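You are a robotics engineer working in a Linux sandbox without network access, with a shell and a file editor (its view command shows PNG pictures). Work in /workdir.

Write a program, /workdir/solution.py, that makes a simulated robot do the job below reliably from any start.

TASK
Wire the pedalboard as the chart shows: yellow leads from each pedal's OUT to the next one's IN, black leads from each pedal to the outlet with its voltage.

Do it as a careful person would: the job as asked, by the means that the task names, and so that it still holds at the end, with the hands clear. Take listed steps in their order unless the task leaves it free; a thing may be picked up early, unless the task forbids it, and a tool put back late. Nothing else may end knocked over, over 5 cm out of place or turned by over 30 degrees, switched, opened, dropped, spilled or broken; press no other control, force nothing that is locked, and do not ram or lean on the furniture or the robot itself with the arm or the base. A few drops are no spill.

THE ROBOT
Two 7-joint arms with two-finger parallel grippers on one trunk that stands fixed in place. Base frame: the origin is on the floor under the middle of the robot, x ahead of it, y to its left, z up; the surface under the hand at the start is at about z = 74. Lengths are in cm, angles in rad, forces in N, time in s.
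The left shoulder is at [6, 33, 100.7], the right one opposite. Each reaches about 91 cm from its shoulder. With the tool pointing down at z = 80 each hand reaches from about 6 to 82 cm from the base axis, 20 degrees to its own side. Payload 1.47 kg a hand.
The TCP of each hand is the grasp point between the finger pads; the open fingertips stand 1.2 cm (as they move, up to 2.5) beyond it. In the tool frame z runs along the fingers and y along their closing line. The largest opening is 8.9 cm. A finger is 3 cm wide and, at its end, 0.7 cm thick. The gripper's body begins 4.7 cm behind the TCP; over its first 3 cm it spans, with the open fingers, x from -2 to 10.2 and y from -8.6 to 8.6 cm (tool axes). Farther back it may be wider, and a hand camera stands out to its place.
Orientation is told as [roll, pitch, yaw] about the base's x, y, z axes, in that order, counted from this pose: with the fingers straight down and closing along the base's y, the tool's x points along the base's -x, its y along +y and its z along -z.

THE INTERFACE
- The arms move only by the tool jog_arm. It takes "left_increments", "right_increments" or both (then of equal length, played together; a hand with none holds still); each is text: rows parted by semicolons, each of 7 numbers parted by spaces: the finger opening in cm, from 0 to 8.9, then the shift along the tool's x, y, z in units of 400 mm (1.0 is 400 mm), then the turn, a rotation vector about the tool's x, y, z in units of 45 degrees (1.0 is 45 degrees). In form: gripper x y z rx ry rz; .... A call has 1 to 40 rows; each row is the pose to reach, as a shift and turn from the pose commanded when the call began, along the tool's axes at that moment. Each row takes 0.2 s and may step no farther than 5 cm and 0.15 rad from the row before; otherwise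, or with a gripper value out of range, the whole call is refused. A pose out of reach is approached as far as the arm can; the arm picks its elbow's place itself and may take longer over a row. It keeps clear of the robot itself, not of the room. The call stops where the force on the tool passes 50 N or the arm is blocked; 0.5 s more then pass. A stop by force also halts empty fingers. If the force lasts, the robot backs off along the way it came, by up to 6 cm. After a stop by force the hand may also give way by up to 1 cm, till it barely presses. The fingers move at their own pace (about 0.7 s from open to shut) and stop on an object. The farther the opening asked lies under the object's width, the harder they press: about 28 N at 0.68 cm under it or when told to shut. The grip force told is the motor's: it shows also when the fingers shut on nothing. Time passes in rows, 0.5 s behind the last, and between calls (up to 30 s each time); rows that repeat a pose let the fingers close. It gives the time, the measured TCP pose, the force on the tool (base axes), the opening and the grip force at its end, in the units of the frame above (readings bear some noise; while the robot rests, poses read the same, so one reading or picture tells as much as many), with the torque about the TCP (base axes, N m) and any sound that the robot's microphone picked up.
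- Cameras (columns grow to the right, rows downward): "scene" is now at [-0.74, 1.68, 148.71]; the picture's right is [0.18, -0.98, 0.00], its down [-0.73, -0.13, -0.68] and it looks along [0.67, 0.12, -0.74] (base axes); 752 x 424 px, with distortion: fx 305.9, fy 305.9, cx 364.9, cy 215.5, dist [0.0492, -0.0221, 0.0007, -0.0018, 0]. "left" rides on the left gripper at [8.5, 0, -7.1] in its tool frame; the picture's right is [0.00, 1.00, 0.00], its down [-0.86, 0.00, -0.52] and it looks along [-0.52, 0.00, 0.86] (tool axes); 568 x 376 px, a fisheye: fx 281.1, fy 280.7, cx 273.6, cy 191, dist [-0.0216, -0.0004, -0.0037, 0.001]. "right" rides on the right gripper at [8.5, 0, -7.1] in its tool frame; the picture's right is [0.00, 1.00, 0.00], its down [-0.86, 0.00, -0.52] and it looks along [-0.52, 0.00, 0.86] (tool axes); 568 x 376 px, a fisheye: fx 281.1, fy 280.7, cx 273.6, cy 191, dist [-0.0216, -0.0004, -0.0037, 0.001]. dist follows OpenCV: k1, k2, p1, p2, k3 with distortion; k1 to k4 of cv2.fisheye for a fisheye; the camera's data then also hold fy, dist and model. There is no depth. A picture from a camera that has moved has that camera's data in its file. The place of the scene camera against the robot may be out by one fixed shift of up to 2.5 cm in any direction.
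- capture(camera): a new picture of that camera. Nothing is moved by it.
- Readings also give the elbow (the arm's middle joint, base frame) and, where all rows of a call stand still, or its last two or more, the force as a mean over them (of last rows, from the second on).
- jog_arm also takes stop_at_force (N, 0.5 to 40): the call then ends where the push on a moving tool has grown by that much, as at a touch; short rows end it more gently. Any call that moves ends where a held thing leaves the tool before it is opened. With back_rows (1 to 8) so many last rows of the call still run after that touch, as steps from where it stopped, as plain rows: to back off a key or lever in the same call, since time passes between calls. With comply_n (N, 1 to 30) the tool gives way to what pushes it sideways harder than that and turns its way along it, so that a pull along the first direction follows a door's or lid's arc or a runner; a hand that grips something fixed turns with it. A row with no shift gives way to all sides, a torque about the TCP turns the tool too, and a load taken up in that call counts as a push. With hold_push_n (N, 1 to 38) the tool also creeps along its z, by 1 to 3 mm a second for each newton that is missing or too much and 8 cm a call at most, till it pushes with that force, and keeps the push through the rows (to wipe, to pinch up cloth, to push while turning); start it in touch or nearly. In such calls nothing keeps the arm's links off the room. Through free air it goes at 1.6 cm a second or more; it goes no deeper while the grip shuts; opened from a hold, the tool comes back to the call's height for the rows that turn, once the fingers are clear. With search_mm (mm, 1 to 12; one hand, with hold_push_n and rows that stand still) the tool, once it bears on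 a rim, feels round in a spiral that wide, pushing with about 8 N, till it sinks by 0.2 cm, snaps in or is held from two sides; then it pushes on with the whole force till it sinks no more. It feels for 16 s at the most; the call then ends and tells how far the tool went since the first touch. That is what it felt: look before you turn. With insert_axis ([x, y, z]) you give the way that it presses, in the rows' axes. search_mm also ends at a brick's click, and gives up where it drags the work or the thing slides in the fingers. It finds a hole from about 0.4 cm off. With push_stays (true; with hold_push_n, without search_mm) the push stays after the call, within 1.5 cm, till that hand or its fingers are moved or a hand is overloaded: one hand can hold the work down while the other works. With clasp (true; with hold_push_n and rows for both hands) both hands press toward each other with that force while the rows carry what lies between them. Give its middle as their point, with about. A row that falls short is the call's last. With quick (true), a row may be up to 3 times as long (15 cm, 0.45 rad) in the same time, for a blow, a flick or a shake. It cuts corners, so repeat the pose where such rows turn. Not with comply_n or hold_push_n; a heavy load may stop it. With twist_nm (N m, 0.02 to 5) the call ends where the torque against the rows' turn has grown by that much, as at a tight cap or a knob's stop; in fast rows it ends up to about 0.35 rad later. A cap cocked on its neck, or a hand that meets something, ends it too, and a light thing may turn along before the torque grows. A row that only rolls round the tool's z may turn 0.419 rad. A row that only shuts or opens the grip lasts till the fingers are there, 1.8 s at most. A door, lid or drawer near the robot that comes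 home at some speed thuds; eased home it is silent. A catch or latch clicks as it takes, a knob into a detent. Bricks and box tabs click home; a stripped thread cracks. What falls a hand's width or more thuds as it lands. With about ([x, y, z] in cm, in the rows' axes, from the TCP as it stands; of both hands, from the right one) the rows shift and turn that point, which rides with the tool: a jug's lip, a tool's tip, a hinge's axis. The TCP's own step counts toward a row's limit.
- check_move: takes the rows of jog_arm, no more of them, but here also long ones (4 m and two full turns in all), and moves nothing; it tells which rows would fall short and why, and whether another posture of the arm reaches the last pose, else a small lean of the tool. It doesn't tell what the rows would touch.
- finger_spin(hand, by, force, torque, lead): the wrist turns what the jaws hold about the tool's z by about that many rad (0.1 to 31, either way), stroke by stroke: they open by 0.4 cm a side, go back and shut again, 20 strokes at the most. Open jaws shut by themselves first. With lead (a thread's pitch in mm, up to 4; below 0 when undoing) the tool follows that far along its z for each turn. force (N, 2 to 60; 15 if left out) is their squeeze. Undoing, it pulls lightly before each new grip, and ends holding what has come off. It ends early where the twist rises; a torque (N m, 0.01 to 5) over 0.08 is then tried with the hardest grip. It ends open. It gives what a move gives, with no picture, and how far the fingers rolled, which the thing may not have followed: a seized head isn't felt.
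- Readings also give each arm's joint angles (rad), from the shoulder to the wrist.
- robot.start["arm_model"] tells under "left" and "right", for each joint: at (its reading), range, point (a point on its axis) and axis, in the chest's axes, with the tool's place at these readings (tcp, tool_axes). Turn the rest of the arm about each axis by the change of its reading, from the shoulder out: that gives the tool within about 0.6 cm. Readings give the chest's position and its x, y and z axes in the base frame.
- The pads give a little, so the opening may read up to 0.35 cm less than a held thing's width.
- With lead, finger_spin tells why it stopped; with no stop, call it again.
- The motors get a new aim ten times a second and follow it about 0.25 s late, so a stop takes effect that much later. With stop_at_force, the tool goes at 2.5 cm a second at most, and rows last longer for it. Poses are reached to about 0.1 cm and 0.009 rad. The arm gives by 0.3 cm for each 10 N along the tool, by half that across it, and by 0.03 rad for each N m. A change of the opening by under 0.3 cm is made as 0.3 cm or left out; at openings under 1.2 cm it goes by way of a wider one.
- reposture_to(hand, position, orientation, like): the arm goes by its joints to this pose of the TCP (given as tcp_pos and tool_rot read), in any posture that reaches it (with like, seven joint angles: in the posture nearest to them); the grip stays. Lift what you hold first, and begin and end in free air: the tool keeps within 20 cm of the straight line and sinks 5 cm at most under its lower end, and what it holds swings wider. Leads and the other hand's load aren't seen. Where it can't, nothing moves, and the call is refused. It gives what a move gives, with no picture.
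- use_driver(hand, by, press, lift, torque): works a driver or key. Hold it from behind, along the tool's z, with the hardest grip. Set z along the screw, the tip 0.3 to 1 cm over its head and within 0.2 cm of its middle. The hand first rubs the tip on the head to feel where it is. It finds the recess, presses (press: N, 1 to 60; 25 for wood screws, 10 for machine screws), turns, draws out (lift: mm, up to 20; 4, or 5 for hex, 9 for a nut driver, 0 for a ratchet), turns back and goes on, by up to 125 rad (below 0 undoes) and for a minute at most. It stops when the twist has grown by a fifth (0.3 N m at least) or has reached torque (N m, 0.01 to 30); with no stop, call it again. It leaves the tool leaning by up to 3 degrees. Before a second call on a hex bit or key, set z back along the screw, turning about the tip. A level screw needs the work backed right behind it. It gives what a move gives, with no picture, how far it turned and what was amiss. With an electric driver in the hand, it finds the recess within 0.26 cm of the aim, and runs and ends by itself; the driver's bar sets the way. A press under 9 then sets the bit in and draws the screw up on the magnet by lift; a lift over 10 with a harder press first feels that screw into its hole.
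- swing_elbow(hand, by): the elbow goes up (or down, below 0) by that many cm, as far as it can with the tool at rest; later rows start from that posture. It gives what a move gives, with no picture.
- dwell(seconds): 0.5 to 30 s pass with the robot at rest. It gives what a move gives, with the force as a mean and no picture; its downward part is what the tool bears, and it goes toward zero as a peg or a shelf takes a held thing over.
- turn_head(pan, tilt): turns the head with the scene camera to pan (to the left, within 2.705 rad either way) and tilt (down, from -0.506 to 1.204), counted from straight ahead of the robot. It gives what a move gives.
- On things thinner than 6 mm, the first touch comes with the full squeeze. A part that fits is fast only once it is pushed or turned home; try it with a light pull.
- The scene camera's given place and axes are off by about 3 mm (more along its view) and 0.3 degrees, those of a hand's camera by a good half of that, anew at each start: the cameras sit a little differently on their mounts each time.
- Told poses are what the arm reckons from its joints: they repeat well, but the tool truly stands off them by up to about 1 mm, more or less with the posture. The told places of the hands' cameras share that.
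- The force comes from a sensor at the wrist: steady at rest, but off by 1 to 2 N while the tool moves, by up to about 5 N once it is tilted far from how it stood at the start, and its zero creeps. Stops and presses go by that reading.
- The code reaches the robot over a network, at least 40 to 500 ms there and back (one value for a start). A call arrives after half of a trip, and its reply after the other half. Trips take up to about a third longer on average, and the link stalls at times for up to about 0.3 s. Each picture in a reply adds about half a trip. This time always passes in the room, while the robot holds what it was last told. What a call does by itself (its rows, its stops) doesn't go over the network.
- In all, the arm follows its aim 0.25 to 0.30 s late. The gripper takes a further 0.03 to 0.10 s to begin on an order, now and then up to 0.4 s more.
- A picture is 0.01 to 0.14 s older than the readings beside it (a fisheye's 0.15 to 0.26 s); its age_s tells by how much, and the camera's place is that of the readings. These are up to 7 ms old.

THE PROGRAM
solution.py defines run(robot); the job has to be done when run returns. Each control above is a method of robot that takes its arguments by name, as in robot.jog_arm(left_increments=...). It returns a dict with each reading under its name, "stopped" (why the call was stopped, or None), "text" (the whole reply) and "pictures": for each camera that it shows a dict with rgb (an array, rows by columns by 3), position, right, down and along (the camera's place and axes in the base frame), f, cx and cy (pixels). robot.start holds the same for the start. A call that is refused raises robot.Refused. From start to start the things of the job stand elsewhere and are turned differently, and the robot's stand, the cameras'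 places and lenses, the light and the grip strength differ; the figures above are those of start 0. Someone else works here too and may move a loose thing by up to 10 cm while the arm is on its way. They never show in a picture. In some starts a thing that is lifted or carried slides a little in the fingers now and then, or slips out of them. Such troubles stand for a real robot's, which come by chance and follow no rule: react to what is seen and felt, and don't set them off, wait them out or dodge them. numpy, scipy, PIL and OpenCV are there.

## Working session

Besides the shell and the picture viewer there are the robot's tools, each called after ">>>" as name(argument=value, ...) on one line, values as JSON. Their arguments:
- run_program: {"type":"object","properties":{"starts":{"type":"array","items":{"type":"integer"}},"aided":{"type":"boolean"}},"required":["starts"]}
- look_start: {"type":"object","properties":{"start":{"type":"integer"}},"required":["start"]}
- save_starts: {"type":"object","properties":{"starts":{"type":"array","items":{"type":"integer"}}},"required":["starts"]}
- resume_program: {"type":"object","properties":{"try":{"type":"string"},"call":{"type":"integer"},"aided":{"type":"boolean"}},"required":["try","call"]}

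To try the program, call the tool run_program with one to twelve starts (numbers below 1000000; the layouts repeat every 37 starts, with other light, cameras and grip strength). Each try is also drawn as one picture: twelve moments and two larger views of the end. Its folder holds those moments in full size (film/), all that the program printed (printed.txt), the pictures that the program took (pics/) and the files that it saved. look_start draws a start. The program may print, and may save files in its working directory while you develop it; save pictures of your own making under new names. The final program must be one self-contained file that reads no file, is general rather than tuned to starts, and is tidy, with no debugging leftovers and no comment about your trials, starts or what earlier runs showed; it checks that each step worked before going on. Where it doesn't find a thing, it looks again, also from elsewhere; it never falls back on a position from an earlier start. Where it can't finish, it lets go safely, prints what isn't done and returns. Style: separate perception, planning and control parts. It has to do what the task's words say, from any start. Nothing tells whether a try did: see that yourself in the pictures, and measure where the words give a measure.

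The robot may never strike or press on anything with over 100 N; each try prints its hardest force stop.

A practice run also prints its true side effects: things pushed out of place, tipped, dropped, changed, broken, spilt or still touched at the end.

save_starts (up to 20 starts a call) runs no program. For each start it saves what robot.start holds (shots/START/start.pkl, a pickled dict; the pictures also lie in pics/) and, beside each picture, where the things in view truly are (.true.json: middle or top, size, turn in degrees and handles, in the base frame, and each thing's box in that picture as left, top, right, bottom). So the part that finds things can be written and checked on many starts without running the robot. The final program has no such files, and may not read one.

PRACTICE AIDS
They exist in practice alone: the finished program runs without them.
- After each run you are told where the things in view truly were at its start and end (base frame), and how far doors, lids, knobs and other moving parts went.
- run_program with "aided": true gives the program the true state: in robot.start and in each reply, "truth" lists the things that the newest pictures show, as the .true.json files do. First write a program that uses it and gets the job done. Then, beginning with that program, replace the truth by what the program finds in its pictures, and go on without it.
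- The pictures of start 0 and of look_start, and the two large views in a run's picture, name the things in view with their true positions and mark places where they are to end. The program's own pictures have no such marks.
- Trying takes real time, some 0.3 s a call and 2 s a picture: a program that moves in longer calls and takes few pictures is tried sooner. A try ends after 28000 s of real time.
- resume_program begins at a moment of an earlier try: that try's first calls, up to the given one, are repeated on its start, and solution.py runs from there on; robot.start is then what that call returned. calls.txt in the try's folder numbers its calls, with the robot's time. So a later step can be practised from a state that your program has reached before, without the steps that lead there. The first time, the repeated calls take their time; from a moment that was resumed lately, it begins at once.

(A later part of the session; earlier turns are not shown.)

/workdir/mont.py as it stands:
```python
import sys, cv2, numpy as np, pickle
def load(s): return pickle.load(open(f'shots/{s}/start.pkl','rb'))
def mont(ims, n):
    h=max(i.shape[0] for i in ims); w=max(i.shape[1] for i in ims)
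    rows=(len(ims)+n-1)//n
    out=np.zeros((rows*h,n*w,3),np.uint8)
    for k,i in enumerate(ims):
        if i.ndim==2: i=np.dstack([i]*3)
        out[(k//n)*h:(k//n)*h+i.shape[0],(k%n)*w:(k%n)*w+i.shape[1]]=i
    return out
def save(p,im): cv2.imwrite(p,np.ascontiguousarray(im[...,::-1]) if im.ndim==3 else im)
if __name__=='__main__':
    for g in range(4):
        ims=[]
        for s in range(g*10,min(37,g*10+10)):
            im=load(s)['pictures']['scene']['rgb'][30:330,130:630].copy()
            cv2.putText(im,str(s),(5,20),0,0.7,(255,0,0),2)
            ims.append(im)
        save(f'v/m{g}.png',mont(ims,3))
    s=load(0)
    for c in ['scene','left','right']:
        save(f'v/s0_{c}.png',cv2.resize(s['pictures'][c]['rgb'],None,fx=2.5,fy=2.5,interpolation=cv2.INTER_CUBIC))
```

View /workdir/v/a.png

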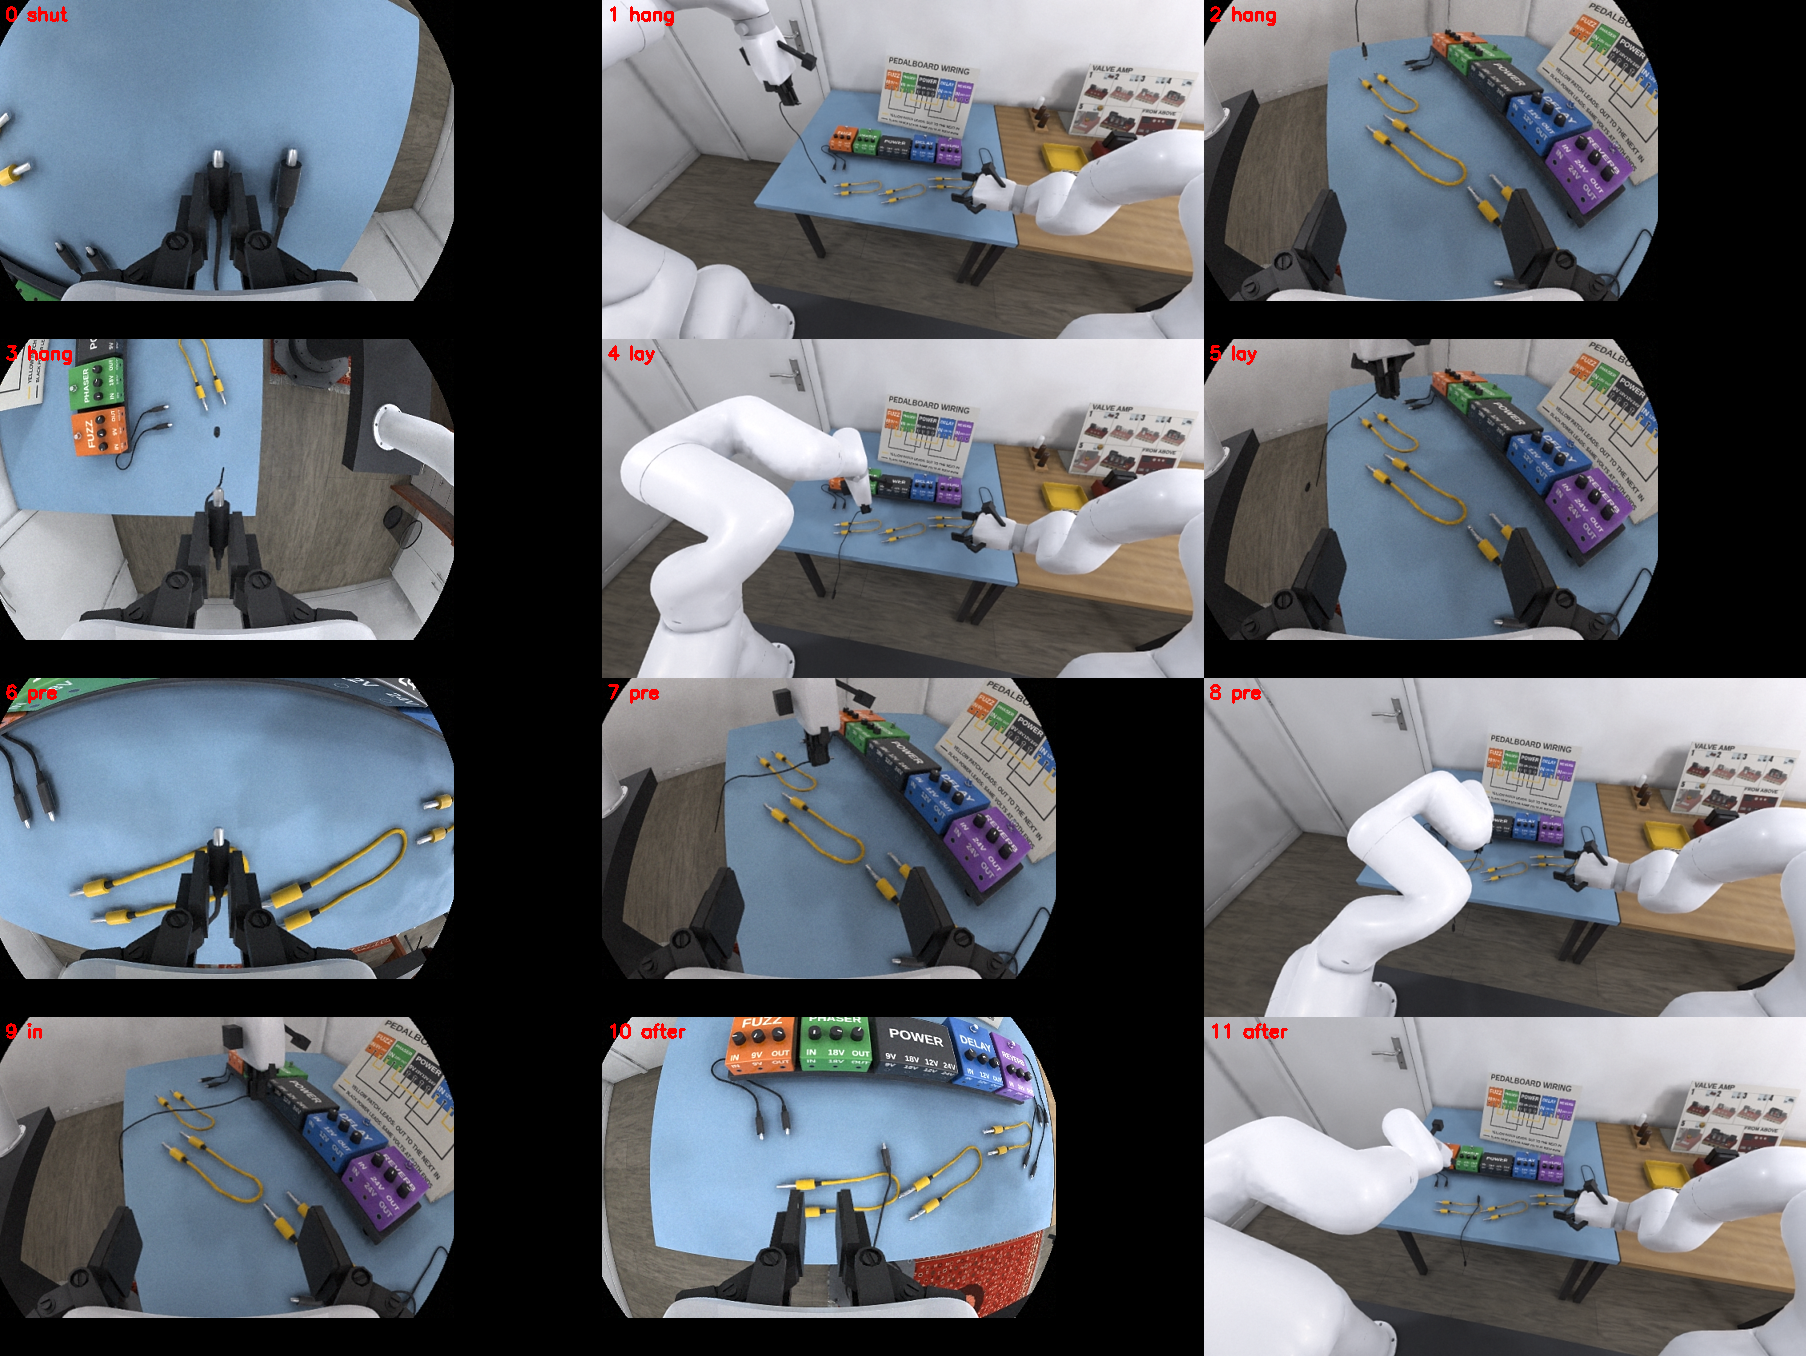

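```bash
cd /workdir; mkdir -p src; cat > src/00_head.py <<'E'
"""Wire a pedalboard: three yellow patch leads and four black power leads.

Lengths are in cm and angles in rad, in the robot's base frame. The board's own
frame has u into the pedals' front faces and v along them, to the left.
A plug is held by its barrel with the hand camera over its pin.
"""
import itertools
from dataclasses import dataclass, field

import cv2
import numpy as np
from scipy import ndimage
from scipy.optimize import least_squares, linear_sum_assignment, minimize
from scipy.spatial.transform import Rotation

# ------------------------------------------------------------------ the things


@dataclass(frozen=True)
class Kind:
    """The build of one kind of lead."""
    name: str
    pin: float          # length of the metal pin
    pin_radius: float
    radius: float       # of the barrel
    cord: float         # length from boot to boot
    cord_radius: float


PATCH = Kind('patch', 3.0, 0.32, 0.7, 24.0, 0.27)
POWER = Kind('power', 1.0, 0.275, 0.6, 32.0, 0.18)
BARREL, BOOT = 2.6, 1.0

TABLE_Z = 74.0
SOCKET_RISE, PEDAL_RISE, KNOB_RISE = 4.73, 7.0, 8.8
BOARD_HALF, BOARD_DEPTH = 28.4, 12.5

# The pedals in signal order: name, supply, place along the board, hue of the case.
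PEDALS = (('FUZZ', '9V', 22.4, 18), ('PHASER', '18V', 12.0, 122),
          ('DELAY', '12V', -12.0, 215), ('REVERB', '24V', -22.4, 280))
OUTLETS = {'9V': 4.65, '18V': 1.55, '12V': -1.55, '24V': -4.65}
SOCKETS = {f'POWER {volts}': v for volts, v in OUTLETS.items()}
for _name, _volts, _v, _ in PEDALS:
    SOCKETS.update({f'{_name} IN': _v + 3.2, f'{_name} {_volts}': _v, f'{_name} OUT': _v - 3.2})
CHART = ([(PATCH, f'{a[0]} OUT', f'{b[0]} IN') for a, b in zip(PEDALS, PEDALS[1:])]
         + [(POWER, f'{name} {volts}', f'POWER {volts}') for name, volts, _, _ in PEDALS])

# The gripper, in its tool frame.
PAD_HALF, FINGER_REACH, FINGER_THICK = 1.6, 2.5, 0.7
WIDE = 8.9
HANDS = ('left', 'right')

# -------------------------------------------------------------------- geometry

TOOL_DOWN = np.diag([-1.0, 1.0, -1.0])
UP = np.array([0.0, 0.0, 1.0])


def wrap(angle):
    return (angle + np.pi) % (2 * np.pi) - np.pi


def ahead(heading):
    """The level unit vector with this heading."""
    return np.stack(np.broadcast_arrays(np.cos(heading), np.sin(heading), 0.0), -1)


def bearing(vector):
    return np.arctan2(vector[..., 1], vector[..., 0])


def tool_axes(roll_pitch_yaw):
    return Rotation.from_euler('xyz', roll_pitch_yaw).as_matrix() @ TOOL_DOWN


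@dataclass
class Pose:
    """A TCP pose: the heading of the camera's side, and the fingers' tilt that way."""
    at: np.ndarray
    heading: float
    tilt: float = 0.0

    @property
    def axes(self):
        return tool_axes([0.0, self.tilt, self.heading + np.pi])

    def moved(self, shift):
        return Pose(self.at + shift, self.heading, self.tilt)


@dataclass
class Board:
    """Where the middle of the pedals' front faces stands, and which way they face."""
    x: float
    y: float
    heading: float

    def point(self, u, v, rise=0.0):
        c, s = np.cos(self.heading), np.sin(self.heading)
        return np.stack(np.broadcast_arrays(self.x + u * c - v * s, self.y + u * s + v * c, TABLE_Z + rise), -1)

    def local(self, point):
        c, s = np.cos(self.heading), np.sin(self.heading)
        dx, dy = point[..., 0] - self.x, point[..., 1] - self.y
        return dx * c + dy * s, dy * c - dx * s

    def socket(self, name):
        return self.point(0.0, SOCKETS[name], SOCKET_RISE)

    def distance(self, point):
        """The level distance from the board's outline."""
        u, v = self.local(point)
        return np.hypot(np.maximum(np.maximum(-u, u - BOARD_DEPTH), 0), np.maximum(abs(v) - BOARD_HALF, 0))


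@dataclass
class Plug:
    """A loose plug; its shoulder is where the pin leaves the barrel."""
    kind: Kind
    shoulder: np.ndarray
    heading: float
    score: float = 0.0
    range: float = 0.0

    def along(self, distance):
        return self.shoulder + np.multiply.outer(distance, ahead(self.heading))

    @property
    def middle(self):
        return self.along(-BARREL / 2)

    @property
    def tail(self):
        return self.along(-BARREL - BOOT)


E
cat > src/10_view.py <<'E'
# ------------------------------------------------------------------ perception


def box_corners(xs, ys, zs):
    return np.array(list(itertools.product(xs, ys, zs)), float)


def box_edges(corners, count=12):
    """Points on all lines between the corners, as a fisheye bends them."""
    share = np.linspace(0, 1, count)[:, None]
    return np.concatenate([a + share * (b - a) for a, b in itertools.combinations(corners, 2)])


class View:
    """One picture of a hand camera, with the hand's pose when it was taken."""

    def __init__(self, picture, tcp, axes, gap):
        self.rgb = np.asarray(picture['rgb'], np.float32)
        self.tcp, self.axes, self.gap = tcp, axes, gap
        self.position = np.array(picture['position'], float)
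        u, _, vt = np.linalg.svd(np.array([picture['right'], picture['down'], picture['along']], float).T)
        self.rotation = u @ vt
        self.focal = np.array([picture['f'], picture.get('fy', picture['f'])])
        self.centre = np.array([picture['cx'], picture['cy']])
        self.dist = np.array(picture['dist'], float)

    def _lens(self, theta):
        k, t2 = self.dist, theta * theta
        return 1 + t2 * (k[0] + t2 * (k[1] + t2 * (k[2] + t2 * k[3])))

    def project(self, points):
        q = (points - self.position) @ self.rotation
        off = np.hypot(q[..., 0], q[..., 1]) + 1e-9
        theta = np.minimum(np.arctan2(off, q[..., 2]), 1.5)
        return q[..., :2] * (theta * self._lens(theta) / off)[..., None] * self.focal + self.centre

    def rays(self, pixels):
        m = (pixels - self.centre) / self.focal
        off = np.hypot(m[..., 0], m[..., 1]) + 1e-9
        theta = off
        for _ in range(5):
            theta = off / self._lens(theta)
        return np.concatenate([m * (np.sin(theta) / off)[..., None], np.cos(theta)[..., None]], -1) @ self.rotation.T

    def flatten(self, points, z):
        """Where these points seem to lie on the level plane at z."""
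        way = points - self.position
        return self.position + way * ((z - self.position[2]) / way[..., 2])[..., None]

    def sample(self, points, image=None):
        pixels = self.project(points).astype(np.float32)
        return cv2.remap(self.rgb if image is None else image, pixels[..., 0], pixels[..., 1], cv2.INTER_LINEAR)

    def open_pixels(self):
        """The part of the picture inside the lens's circle that the gripper leaves free."""
        rows, columns = np.indices(self.rgb.shape[:2])
        free = (np.hypot(columns - self.centre[0], rows - self.centre[1]) < 1.0 * self.focal[0]).astype(np.uint8)
        half = self.gap / 2
        tip = FINGER_REACH - 1.3 * (max(self.gap - 3.0, 0.0) / (WIDE - 3.0)) ** 2
        parts = [box_corners((-2, 2.8), (-6, 6), (-7, -4.7))]
        for side in (-1, 1):
            parts.append(box_corners((-PAD_HALF, PAD_HALF), (side * half, side * (half + 1.3)), (tip - 4.2, tip)))
            parts.append(np.concatenate([
                box_corners((-1.3, 1.3), (side * half, side * (half + 1.9)), (tip - 3.9,)),
                box_corners((-1.3, 1.3), (side * half * 0.5, side * (half * 0.8 + 4.8)), (tip - 6.3, -6))]))
        for corners in parts:
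            pixels = self.project(self.tcp + box_edges(corners, 4) @ self.axes.T)
            cv2.fillConvexPoly(free, cv2.convexHull(np.round(pixels).astype(np.int32)), 0)
        return cv2.erode(free, np.ones((11, 11), np.uint8), borderValue=0).astype(np.float32)


def level_grid(x0, x1, y0, y1, z, scale):
    xs, ys = np.arange(x0, x1, 1 / scale), np.arange(y0, y1, 1 / scale)
    return np.stack(np.broadcast_arrays(xs[:, None], ys[None, :], z), -1)


def spot_board(views):
    """The board's rough pose from the colours of the pedals' tops, or None."""
    scale = 2
    grid = level_grid(35, 105, -50, 70, TABLE_Z + PEDAL_RISE, scale)
    cases = np.zeros((len(PEDALS), *grid.shape[:2]), np.float32)
    for view in views:
        hue, saturation, value = cv2.split(cv2.cvtColor(view.sample(grid) / 255, cv2.COLOR_RGB2HSV))
        for case, pedal, spread, least in zip(cases, PEDALS, (12, 30, 18, 25), (0.62, 0.35, 0.62, 0.35)):
            case[(abs((hue - pedal[3] + 180) % 360 - 180) < spread) & (saturation > least) & (value > 0.12)] = 1
    cases = [cv2.blur(case, (9 * scale + 1, 12 * scale + 1)) for case in cases]
    best, board = 1.2, None
    for heading in np.radians(np.arange(-30, 31, 1.5)):
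        total = 0
        for case, pedal in zip(cases, PEDALS):
            dx, dy, _ = Board(0, 0, heading).point(5.5, pedal[2]) * scale
            total = total + cv2.warpAffine(case, np.float32([[1, 0, -dy], [0, 1, -dx]]), case.shape[::-1])
        total = cv2.GaussianBlur(total, (0, 0), 1.5)
        cell = np.unravel_index(total.argmax(), total.shape)
        if total[cell] > best:
            best, board = total[cell], Board(*grid[cell][:2], heading)
    return board


def find_holes(view, board, taken, radius):
    """The pixels of the pedals' empty sockets that lie within radius of where they are expected."""
    scale = 20
    steps = np.arange(-(radius + 1) * scale, (radius + 1) * scale + 1) / scale
    off = np.hypot(*np.meshgrid(steps, steps))
    ring = np.hypot(*np.meshgrid(*[np.arange(-16, 17) / scale] * 2))
    inner, outer = ring < 0.3, (ring > 0.5) & (ring < 0.8)
    kernel = outer / outer.sum() - inner / inner.sum()
    free = view.open_pixels()
    holes = []
    for name, v in SOCKETS.items():
        way = board.socket(name) - view.position
        distance = np.linalg.norm(way)
        if name.startswith('POWER') or name in taken or way @ ahead(board.heading) < 0.4 * distance or distance > 34:
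            continue
        face = board.point(0.0, v - steps[None, :], SOCKET_RISE - steps[:, None])
        if view.sample(face, free)[off < 1].min() < 1:
            continue
        patch = view.sample(face)
        colour = np.median(patch[off < 1], 0)
        darkness = cv2.filter2D(patch[..., colour.argmax()] / max(colour.max(), 1), -1, kernel) * (off < radius)
        row, column = np.unravel_index(darkness.argmax(), darkness.shape)
        if darkness.max() > 0.25:
            near = np.hypot(*np.meshgrid(steps - steps[column], steps - steps[row])) < 0.4
            weight = np.maximum(darkness - 0.7 * darkness.max(), 0) * near
            holes.append((v, view.project(np.tensordot(weight, face, 2) / weight.sum())))
    return holes


def measure_board(view, board, taken=()):
    """The board's pose as this camera sees its sockets, or None."""
    rise = SOCKET_RISE
    for radius in (1.4, 0.6):
        lifted = view
        holes = find_holes(lifted, board, taken, radius)
        if len(holes) < 3:
            return None
        places, pixels = (np.array(part) for part in zip(*holes))
        guess = board

        def misses(q):
            seen = view.project(Board(*q[:3]).point(0.0, places, q[3])) - pixels
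            return np.r_[seen.ravel(), (q[3] - SOCKET_RISE) * 0.3, (q[2] - guess.heading) * 2]

        fit = least_squares(misses, [board.x, board.y, board.heading, rise], loss='cauchy', f_scale=0.5,
                            x_scale=[1, 1, 0.05, 1])
        board, rise = Board(*fit.x[:3]), fit.x[3]
    good = np.linalg.norm(fit.fun[:-2].reshape(-1, 2), axis=1) < 1.0
    if good.sum() < 3 or np.ptp(places[good]) < 9 or abs(rise - SOCKET_RISE) > 0.9:
        return None
    return board


E
cat > src/20_table.py <<'E'
def disc(radius):
    size = 2 * int(round(radius)) + 1
    return cv2.getStructuringElement(cv2.MORPH_ELLIPSE, (size, size))


class TableMap:
    """What one view shows of the leads, laid flat at the height of a lying plug."""
    SCALE = 8
    Z = TABLE_Z + 0.55

    def __init__(self, view, board):
        self.view, self.board = view, board
        span = min(1.25 * (view.position[2] - TABLE_Z), 45)
        corners = board.point(np.array([-38, -38, 22, 22]), np.array([-60, 60, -60, 60]))
        low = np.maximum(corners.min(0), view.position - span)
        high = np.minimum(corners.max(0), view.position + span)
        self.grid = level_grid(low[0], high[0], low[1], high[1], self.Z, self.SCALE)
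        self.origin = self.grid[0, 0]
        self.rgb = view.sample(self.grid)
        self.seen = (view.sample(self.grid, view.open_pixels()) > 0.99) & ~self._behind_board()
        self._classify()

    def cells(self, points):
        return (points[..., :2] - self.origin[:2]) * self.SCALE

    def read(self, layer, points, outside=0.0):
        cells = self.cells(points)
        return ndimage.map_coordinates(layer, np.moveaxis(cells, -1, 0), np.float32, order=1, cval=outside)

    def _behind_board(self):
        corners = box_corners((-0.6, BOARD_DEPTH + 0.3), (-BOARD_HALF - 0.2, BOARD_HALF + 0.2), (1.0, PEDAL_RISE + 0.3))
        flat = self.view.flatten(self.board.point(*corners.T), self.Z)
        hidden = np.zeros(self.grid.shape[:2], np.uint8)
        cv2.fillConvexPoly(hidden, cv2.convexHull(np.round(self.cells(flat)[:, ::-1]).astype(np.int32)), 1)
        return hidden > 0

    def _classify(self):
        """Split the picture into table top, yellow, black and bare metal, each from 0 to 1."""
        red, green, blue = cv2.split(self.rgb)
        u, v = self.board.local(self.grid)
        sure = self.seen & (u > -24) & (abs(v) < 40)
        shade = np.median(self.rgb[sure], 0) if sure.sum() > 500 else np.array([100.0, 135.0, 165.0])
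        tint = cv2.GaussianBlur((blue - red) / (blue + red + 20), (0, 0), 1.5)
        blank = self.seen & (tint > 0.4 * (shade[2] - shade[0]) / (shade[2] + shade[0] + 20))
        blank = cv2.morphologyEx(blank.astype(np.uint8), cv2.MORPH_OPEN, disc(3))
        self.blank = blank > 0

        light = cv2.GaussianBlur(np.minimum(blue, 1.5 * shade[2]), (0, 0), 1.0)
        light = cv2.morphologyEx(np.where(self.blank, light, 0), cv2.MORPH_CLOSE, disc(1.7 * self.SCALE))
        near = cv2.dilate(light, disc(self.SCALE))
        light = cv2.blur(np.where(light > 0, light, np.where(near > 0, near, shade[2])).astype(np.float32), (5, 5))
        light = np.maximum(light, 0.35 * shade[2])
        self.yellow = np.clip(((red + green) / 2 - blue) / light / 0.55 + 0.15, 0, 1) * self.seen
        self.solid = np.clip((0.72 - blue / light) / 0.32, 0, 1) * self.seen
        self.black = self.solid * np.clip(1 - 2 * self.yellow, 0, 1) * np.clip((0.8 - red / light) / 0.2, 0, 1)
        ratio = shade[0] / shade[2]
        grey = (red - ratio * blue) / ((1 - ratio) * light)
        self.metal = np.clip(np.minimum(grey / 0.6, (red / light - 0.9 * ratio) / 0.25), 0, 1) * self.seen
        self.metal *= np.clip(1.4 - 2 * self.yellow, 0, 1)

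    def _plug_score(self, kind, shoulders, headings):
        """How well a plug of this kind fits at each of these places, at most 1."""
        way, side = ahead(headings), ahead(headings + np.pi / 2)

        def mean(layer, alongs, acrosses):
            spots = np.array(list(itertools.product(alongs, acrosses)))
            points = (shoulders[..., None, :] + spots[:, :1] * way[..., None, :] + spots[:, 1:] * side[..., None, :])
            return self.read(layer, points).mean(-1)

        colour = self.yellow if kind is PATCH else self.black
        body = (-0.45, -1.0, -1.6, -2.25)
        barrel = mean(colour, body, (-kind.radius + 0.2, 0, kind.radius - 0.2))
        beside = mean(colour, body, (-kind.radius - 0.3, kind.radius + 0.3))
        pins = np.linspace(0.3, kind.pin - 0.25, 5 if kind is PATCH else 3)
        pin = mean(self.metal, pins, (-0.1, 0.1)) - 0.5 * mean(self.metal, pins, (-0.65, 0.65))
        boot = mean(self.black, (-3.1, -3.4), (-0.08, 0.08)) - 0.6 * mean(self.black, (-3.3, -3.6), (-0.7, 0.7))
        front = mean(colour, (0.45, 0.7), (-0.45, 0, 0.45))
        fit = 0.3 * barrel - 0.2 * beside + 0.45 * np.minimum(pin / 0.7, 1) + 0.25 * boot - 0.15 * front
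        return fit - 1.5 * np.maximum(0.75 - barrel, 0)

    def plugs(self, kind):
        """The loose plugs of this kind."""
        colour = self.yellow if kind is PATCH else self.black
        kernel = disc(0.75 * kind.radius * self.SCALE).astype(np.float32)
        thick = cv2.filter2D(colour, -1, kernel / kernel.sum()) > 0.7
        thick &= cv2.blur(self.blank.astype(np.float32), (6 * self.SCALE,) * 2) > 0.2
        middles = self.grid[::2, ::2][thick[::2, ::2]]
        if not len(middles):
            return []
        headings = np.radians(np.arange(0, 360, 10.0))
        shoulders = middles[:, None] + ahead(headings) * BARREL / 2
        scores = self._plug_score(kind, shoulders, np.broadcast_to(headings, shoulders.shape[:2]))
        turns, scores = scores.argmax(1), scores.max(1)
        found = []
        while scores.max() > 0.4:
            best = scores.argmax()
            plug = self._refine(kind, shoulders[best, turns[best]], headings[turns[best]])
            scores[np.linalg.norm(middles - middles[best], axis=1) < 1.0] = 0
            if plug.score > 0.55 and all(np.linalg.norm(plug.middle - p.middle) > 1.0 for p in found):
                found.append(plug)
        return found

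    def _refine(self, kind, shoulder, heading):
        middle = shoulder - ahead(heading) * BARREL / 2
        moves = box_corners(*[np.arange(-2, 3)] * 3)
        for step in (0.16, 0.07):
            middles = middle + moves * [step, step, 0]
            headings = heading + moves[:, 2] * step / 2
            scores = self._plug_score(kind, middles + ahead(headings) * BARREL / 2, headings)
            weight = np.exp((scores - scores.max()) / 0.012)
            middle, heading = weight @ middles / weight.sum(), weight @ headings / weight.sum()
        middle = self.view.flatten(middle, TABLE_Z + kind.radius)
        return Plug(kind, middle + ahead(heading) * BARREL / 2, wrap(heading), scores.max(),
                    np.linalg.norm(middle - self.view.position))


E
cat > dev/util.py <<'E'
import sys,pickle,glob,json,time,types
sys.path.insert(0,'/workdir')
from mont import mont,save
for f in sorted(glob.glob('/workdir/src/*.py')): exec(compile(open(f).read(),f,'exec'))
np.set_printoptions(precision=2,suppress=True,linewidth=200)
def mkview(p):
    st=p['state']; h=p['cam']
    return View(p,np.array(st[h+'_tcp_pos']),tool_axes(st[h+'_tool_rot']),st[h+'_finger_gap'])
def shots(d): return pickle.load(open(f'/workdir/runs/{d}/shots.pkl','rb'))
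def truth(s):
    th={}
    for c in ['scene','left','right']:
        for t in json.load(open(f'/workdir/shots/{s%37}/pics/000_{c}.true.json'))['things']: th[(t['name'],tuple(t['centre']))]=t
    return list(th.values())
def show(m,layers=False):
    im=m.rgb.copy(); im[~m.seen]*=0.4
    if layers: im=np.dstack([np.maximum(m.yellow,m.metal),np.maximum(np.maximum(m.yellow,m.metal),0.15*m.blank),np.maximum(m.black,m.metal)])*255
    return np.ascontiguousarray(im.astype(np.uint8))
def pt(m,p): return tuple(int(round(v)) for v in m.cells(np.asarray(p))[::-1])
def drawplug(im,m,p,col=(255,0,0)):
    s=ahead(p.heading+np.pi/2)*(p.kind.radius+0.3)
    cv2.polylines(im,[np.array([pt(m,q) for q in (p.along(-2.6)+s,p.shoulder+s,p.along(p.kind.pin+0.5),p.shoulder-s,p.along(-2.6)-s)])],True,col,1)
def up(im): return np.ascontiguousarray(im[::-1,::-1])
E
cat > dev/t_plug.py <<'E'
exec(open('/workdir/dev/util.py').read())
ims=[]
for s in range(12):
    sh=shots(f'006_start{s}'); V=[mkview(p) if p['cam']!='scene' else None for p in sh]
    b=spot_board(V[:2]); bs=[measure_board(V[i],b) for i in (5,6)]; b=bs[0]
    T=[t for t in truth(s) if 'plug' in t['name']]
    line=f'{s} '
    for i in (0,1,3,4):
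        t0=time.time(); m=TableMap(V[i],b); t1=time.time(); P=m.plugs(PATCH)+m.plugs(POWER); t2=time.time()
        E=[]
        for p in P:
            c=p.along((p.kind.pin-3.6)/2); d=[c[:2]-t['centre'][:2] for t in T]; d=min(d,key=np.linalg.norm)
            if np.linalg.norm(d)<2: E.append(d@ahead(p.heading)[:2])
        line+=f"| {len(P)} min {min([p.score for p in P]):.2f} al {np.mean(E or [0]):.2f} "
        if s in (int(a) for a in sys.argv[1:]) and i in (1,4):
            for lay in (0,1):
                im=show(m,lay)
                for p in P: drawplug(im,m,p)
                ims.append(up(im)[60:460])
    print(line,'%.2f %.2f'%(t1-t0,t2-t1))
save('/workdir/v/a.png',mont(ims,2))
E
python3 dev/t_plug.py 1 6
```

```text
0 | 8 min 0.70 al -0.04 | 10 min 0.64 al 0.50 | 5 min 0.80 al -0.04 | 6 min 0.76 al 0.50  0.09 0.15Traceback (most recent call last):
  File "/workdir/dev/t_plug.py", line 14, in <module>
    line+=f"| {len(P)} min {min([p.score for p in P]):.2f} al {np.mean(E or [0]):.2f} "
                            ~~~^^^^^^^^^^^^^^^^^^^^^^
ValueError: min() iterable argument is empty
```

View /workdir/v/a.png

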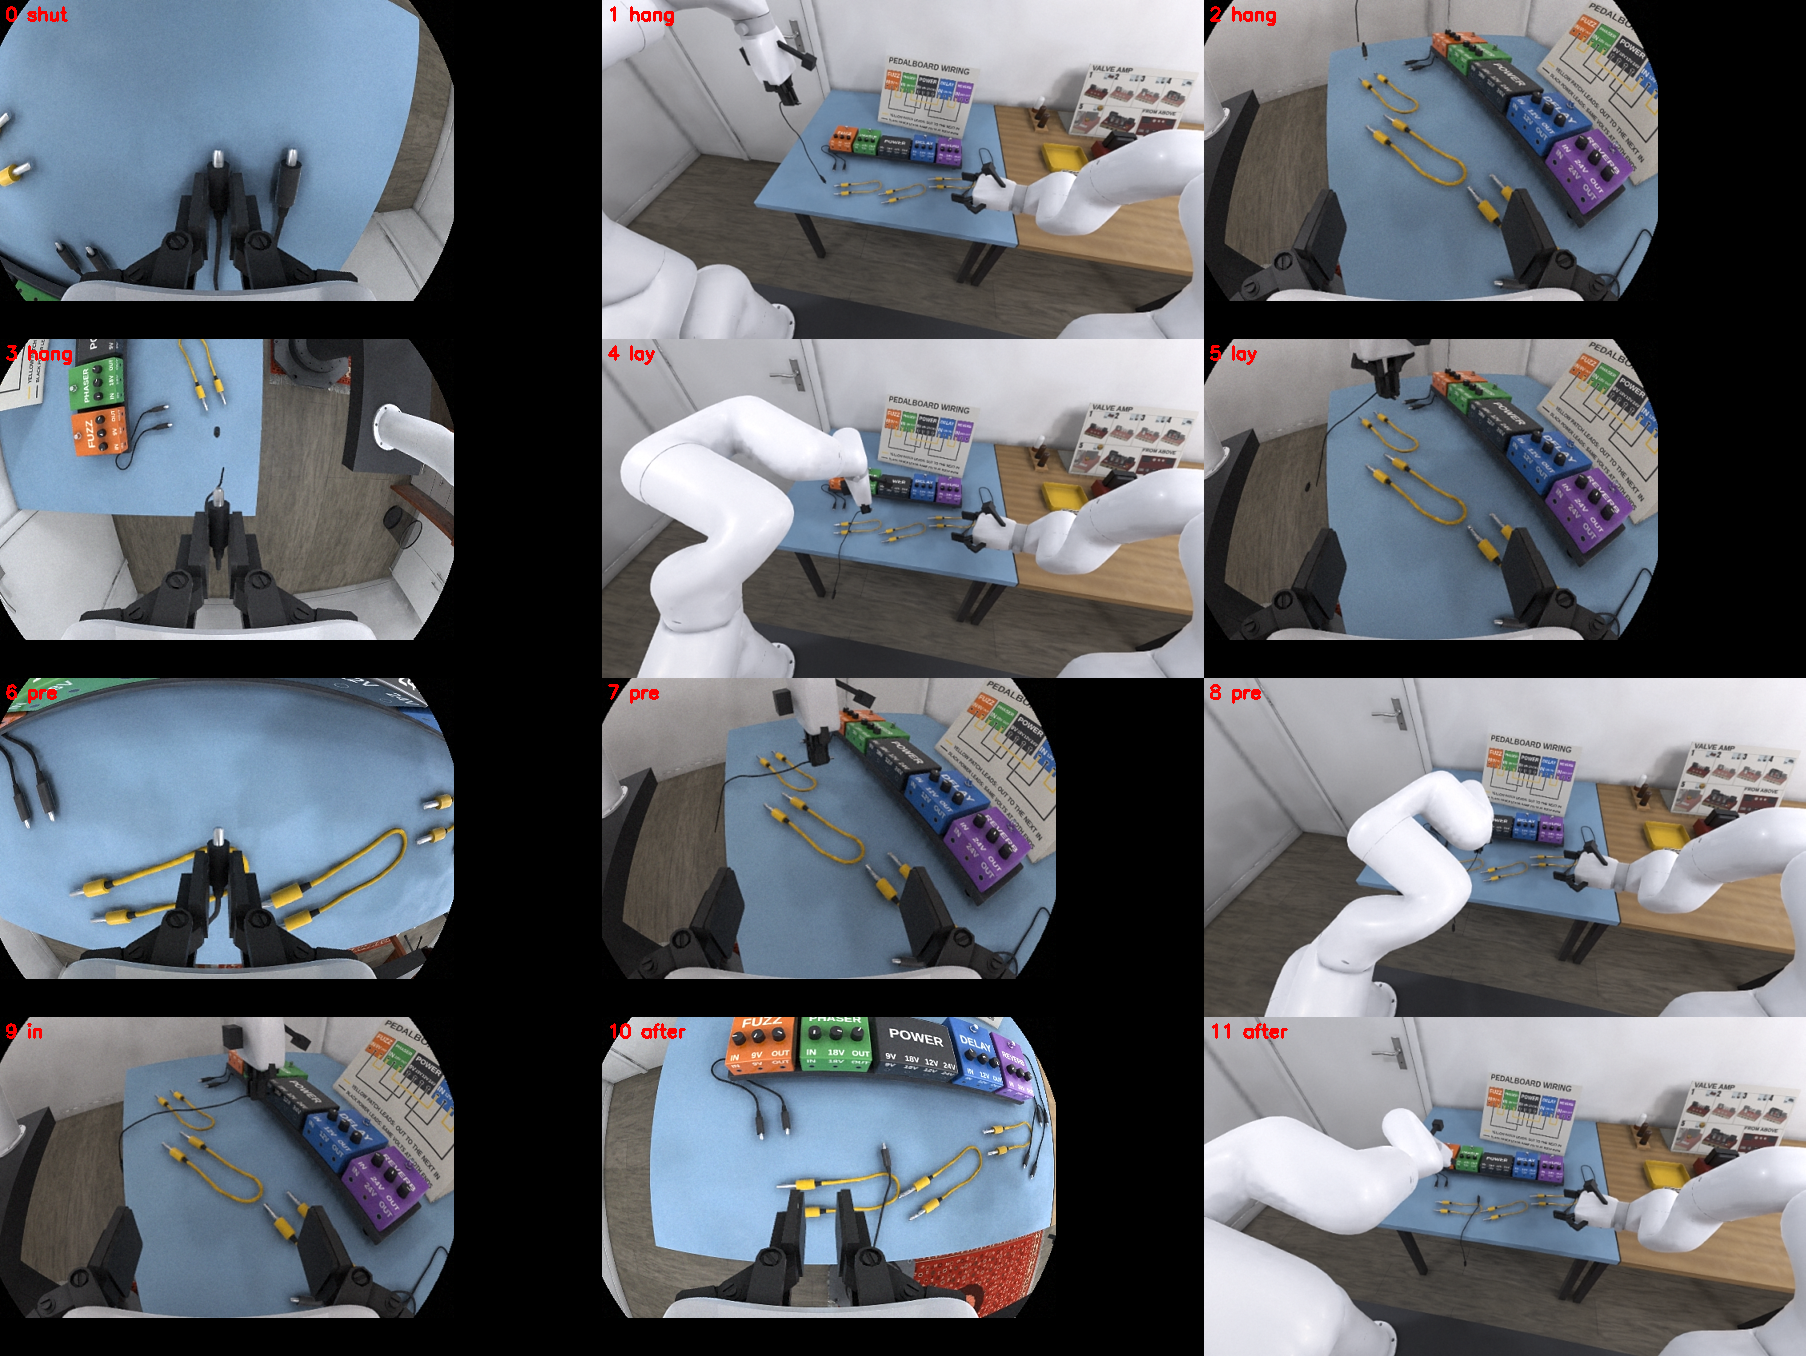

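```bash
cd /workdir; ls -la . src dev runs | head -80; cat src/00_head.py
```

```text
.:
total 52
drwxr-xr-x  9 agent agent 4096 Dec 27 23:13 .
drwxr-xr-x 22 root  root  4096 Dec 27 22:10 ..
drwxr-xr-x  2 agent agent 4096 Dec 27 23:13 dev
-rw-r--r--  1 agent agent  982 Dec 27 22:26 mont.py
drwxr-xr-x  2 agent agent 4096 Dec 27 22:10 pics
drwxr-xr-x 18 agent agent 4096 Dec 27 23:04 runs
drwxr-xr-x 39 agent agent 4096 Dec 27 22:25 shots
-rw-r--r--  1 agent agent 4649 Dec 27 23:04 solution.py
drwxr-xr-x  2 agent agent 4096 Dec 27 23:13 src
drwxr-xr-x  3 agent agent 4096 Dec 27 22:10 start0
-rw-r--r--  1 agent agent 1134 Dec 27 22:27 stats.py
drwxr-xr-x  2 agent agent 4096 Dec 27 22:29 v

dev:
total 56
drwxr-xr-x 2 agent agent 4096 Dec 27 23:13 .
drwxr-xr-x 9 agent agent 4096 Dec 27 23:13 ..
-rw-r--r-- 1 agent agent 2354 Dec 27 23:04 base.py
-rw-r--r-- 1 agent agent 1750 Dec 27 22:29 cam.py
-rw-r--r-- 1 agent agent  735 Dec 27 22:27 e1.py
-rw-r--r-- 1 agent agent 1334 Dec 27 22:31 e2.py
-rw-r--r-- 1 agent agent 2227 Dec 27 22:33 e3.py
-rw-r--r-- 1 agent agent 1299 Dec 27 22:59 e4.py
-rw-r--r-- 1 agent agent 2295 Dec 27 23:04 e5.py
-rw-r--r-- 1 agent agent 1438 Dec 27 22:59 rough.py
-rw-r--r-- 1 agent agent 1027 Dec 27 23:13 t_plug.py
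-rw-r--r-- 1 agent agent 2434 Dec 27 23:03 t_sock.py
-rw-r--r-- 1 agent agent 1315 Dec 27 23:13 util.py
-rw-r--r-- 1 agent agent  433 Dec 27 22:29 vshots.py

runs:
total 72
drwxr-xr-x 18 agent agent 4096 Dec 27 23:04 .
drwxr-xr-x  9 agent agent 4096 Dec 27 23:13 ..
drwxr-xr-x  4 agent agent 4096 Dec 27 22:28 003_start0
drwxr-xr-x  4 agent agent 4096 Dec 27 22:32 004_start0
drwxr-xr-x  4 agent agent 4096 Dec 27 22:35 005_start0
drwxr-xr-x  4 agent agent 4096 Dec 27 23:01 006_start0
drwxr-xr-x  4 agent agent 4096 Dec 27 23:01 006_start1
drwxr-xr-x  4 agent agent 4096 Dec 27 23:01 006_start10
drwxr-xr-x  4 agent agent 4096 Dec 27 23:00 006_start11
drwxr-xr-x  4 agent agent 4096 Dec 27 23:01 006_start2
drwxr-xr-x  4 agent agent 4096 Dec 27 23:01 006_start3
drwxr-xr-x  4 agent agent 4096 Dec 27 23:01 006_start4
drwxr-xr-x  4 agent agent 4096 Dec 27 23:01 006_start5
drwxr-xr-x  4 agent agent 4096 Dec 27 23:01 006_start6
drwxr-xr-x  4 agent agent 4096 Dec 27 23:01 006_start7
drwxr-xr-x  4 agent agent 4096 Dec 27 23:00 006_start8
drwxr-xr-x  4 agent agent 4096 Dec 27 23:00 006_start9
drwxr-xr-x  4 agent agent 4096 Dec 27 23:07 007_start0

src:
total 32
drwxr-xr-x 2 agent agent 4096 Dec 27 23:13 .
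drwxr-xr-x 9 agent agent 4096 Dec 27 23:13 ..
-rw-r--r-- 1 agent agent 4190 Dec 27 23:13 00_head.py
-rw-r--r-- 1 agent agent 7369 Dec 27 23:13 10_view.py
-rw-r--r-- 1 agent agent 6420 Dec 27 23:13 20_table.py
"""Wire a pedalboard: three yellow patch leads and four black power leads.

Lengths are in cm and angles in rad, in the robot's base frame. The board's own
frame has u into the pedals' front faces and v along them, to the left.
A plug is held by its barrel with the hand camera over its pin.
"""
import itertools
from dataclasses import dataclass, field

import cv2
import numpy as np
from scipy import ndimage
from scipy.optimize import least_squares, linear_sum_assignment, minimize
from scipy.spatial.transform import Rotation

# ------------------------------------------------------------------ the things


@dataclass(frozen=True)
class Kind:
    """The build of one kind of lead."""
    name: str
    pin: float          # length of the metal pin
    pin_radius: float
    radius: float       # of the barrel
    cord: float         # length from boot to boot
    cord_radius: float


PATCH = Kind('patch', 3.0, 0.32, 0.7, 24.0, 0.27)
POWER = Kind('power', 1.0, 0.275, 0.6, 32.0, 0.18)
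BARREL, BOOT = 2.6, 1.0

TABLE_Z = 74.0
SOCKET_RISE, PEDAL_RISE, KNOB_RISE = 4.73, 7.0, 8.8
BOARD_HALF, BOARD_DEPTH = 28.4, 12.5

# The pedals in signal order: name, supply, place along the board, hue of the case.
PEDALS = (('FUZZ', '9V', 22.4, 18), ('PHASER', '18V', 12.0, 122),
          ('DELAY', '12V', -12.0, 215), ('REVERB', '24V', -22.4, 280))
OUTLETS = {'9V': 4.65, '18V': 1.55, '12V': -1.55, '24V': -4.65}
SOCKETS = {f'POWER {volts}': v for volts, v in OUTLETS.items()}
for _name, _volts, _v, _ in PEDALS:
    SOCKETS.update({f'{_name} IN': _v + 3.2, f'{_name} {_volts}': _v, f'{_name} OUT': _v - 3.2})
CHART = ([(PATCH, f'{a[0]} OUT', f'{b[0]} IN') for a, b in zip(PEDALS, PEDALS[1:])]
         + [(POWER, f'{name} {volts}', f'POWER {volts}') for name, volts, _, _ in PEDALS])

# The gripper, in its tool frame.
PAD_HALF, FINGER_REACH, FINGER_THICK = 1.6, 2.5, 0.7
WIDE = 8.9
HANDS = ('left', 'right')

# -------------------------------------------------------------------- geometry

TOOL_DOWN = np.diag([-1.0, 1.0, -1.0])
UP = np.array([0.0, 0.0, 1.0])


def wrap(angle):
    return (angle + np.pi) % (2 * np.pi) - np.pi


def ahead(heading):
    """The level unit vector with this heading."""
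    return np.stack(np.broadcast_arrays(np.cos(heading), np.sin(heading), 0.0), -1)


def bearing(vector):
    return np.arctan2(vector[..., 1], vector[..., 0])


def tool_axes(roll_pitch_yaw):
    return Rotation.from_euler('xyz', roll_pitch_yaw).as_matrix() @ TOOL_DOWN


@dataclass
class Pose:
    """A TCP pose: the heading of the camera's side, and the fingers' tilt that way."""
    at: np.ndarray
    heading: float
    tilt: float = 0.0

    @property
    def axes(self):
        return tool_axes([0.0, self.tilt, self.heading + np.pi])

    def moved(self, shift):
        return Pose(self.at + shift, self.heading, self.tilt)


@dataclass
class Board:
    """Where the middle of the pedals' front faces stands, and which way they face."""
    x: float
    y: float
    heading: float

    def point(self, u, v, rise=0.0):
        c, s = np.cos(self.heading), np.sin(self.heading)
        return np.stack(np.broadcast_arrays(self.x + u * c - v * s, self.y + u * s + v * c, TABLE_Z + rise), -1)

    def local(self, point):
        c, s = np.cos(self.heading), np.sin(self.heading)
        dx, dy = point[..., 0] - self.x, point[..., 1] - self.y
        return dx * c + dy * s, dy * c - dx * s

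    def socket(self, name):
        return self.point(0.0, SOCKETS[name], SOCKET_RISE)

    def distance(self, point):
        """The level distance from the board's outline."""
        u, v = self.local(point)
        return np.hypot(np.maximum(np.maximum(-u, u - BOARD_DEPTH), 0), np.maximum(abs(v) - BOARD_HALF, 0))


@dataclass
class Plug:
    """A loose plug; its shoulder is where the pin leaves the barrel."""
    kind: Kind
    shoulder: np.ndarray
    heading: float
    score: float = 0.0
    range: float = 0.0

    def along(self, distance):
        return self.shoulder + np.multiply.outer(distance, ahead(self.heading))

    @property
    def middle(self):
        return self.along(-BARREL / 2)

    @property
    def tail(self):
        return self.along(-BARREL - BOOT)
```

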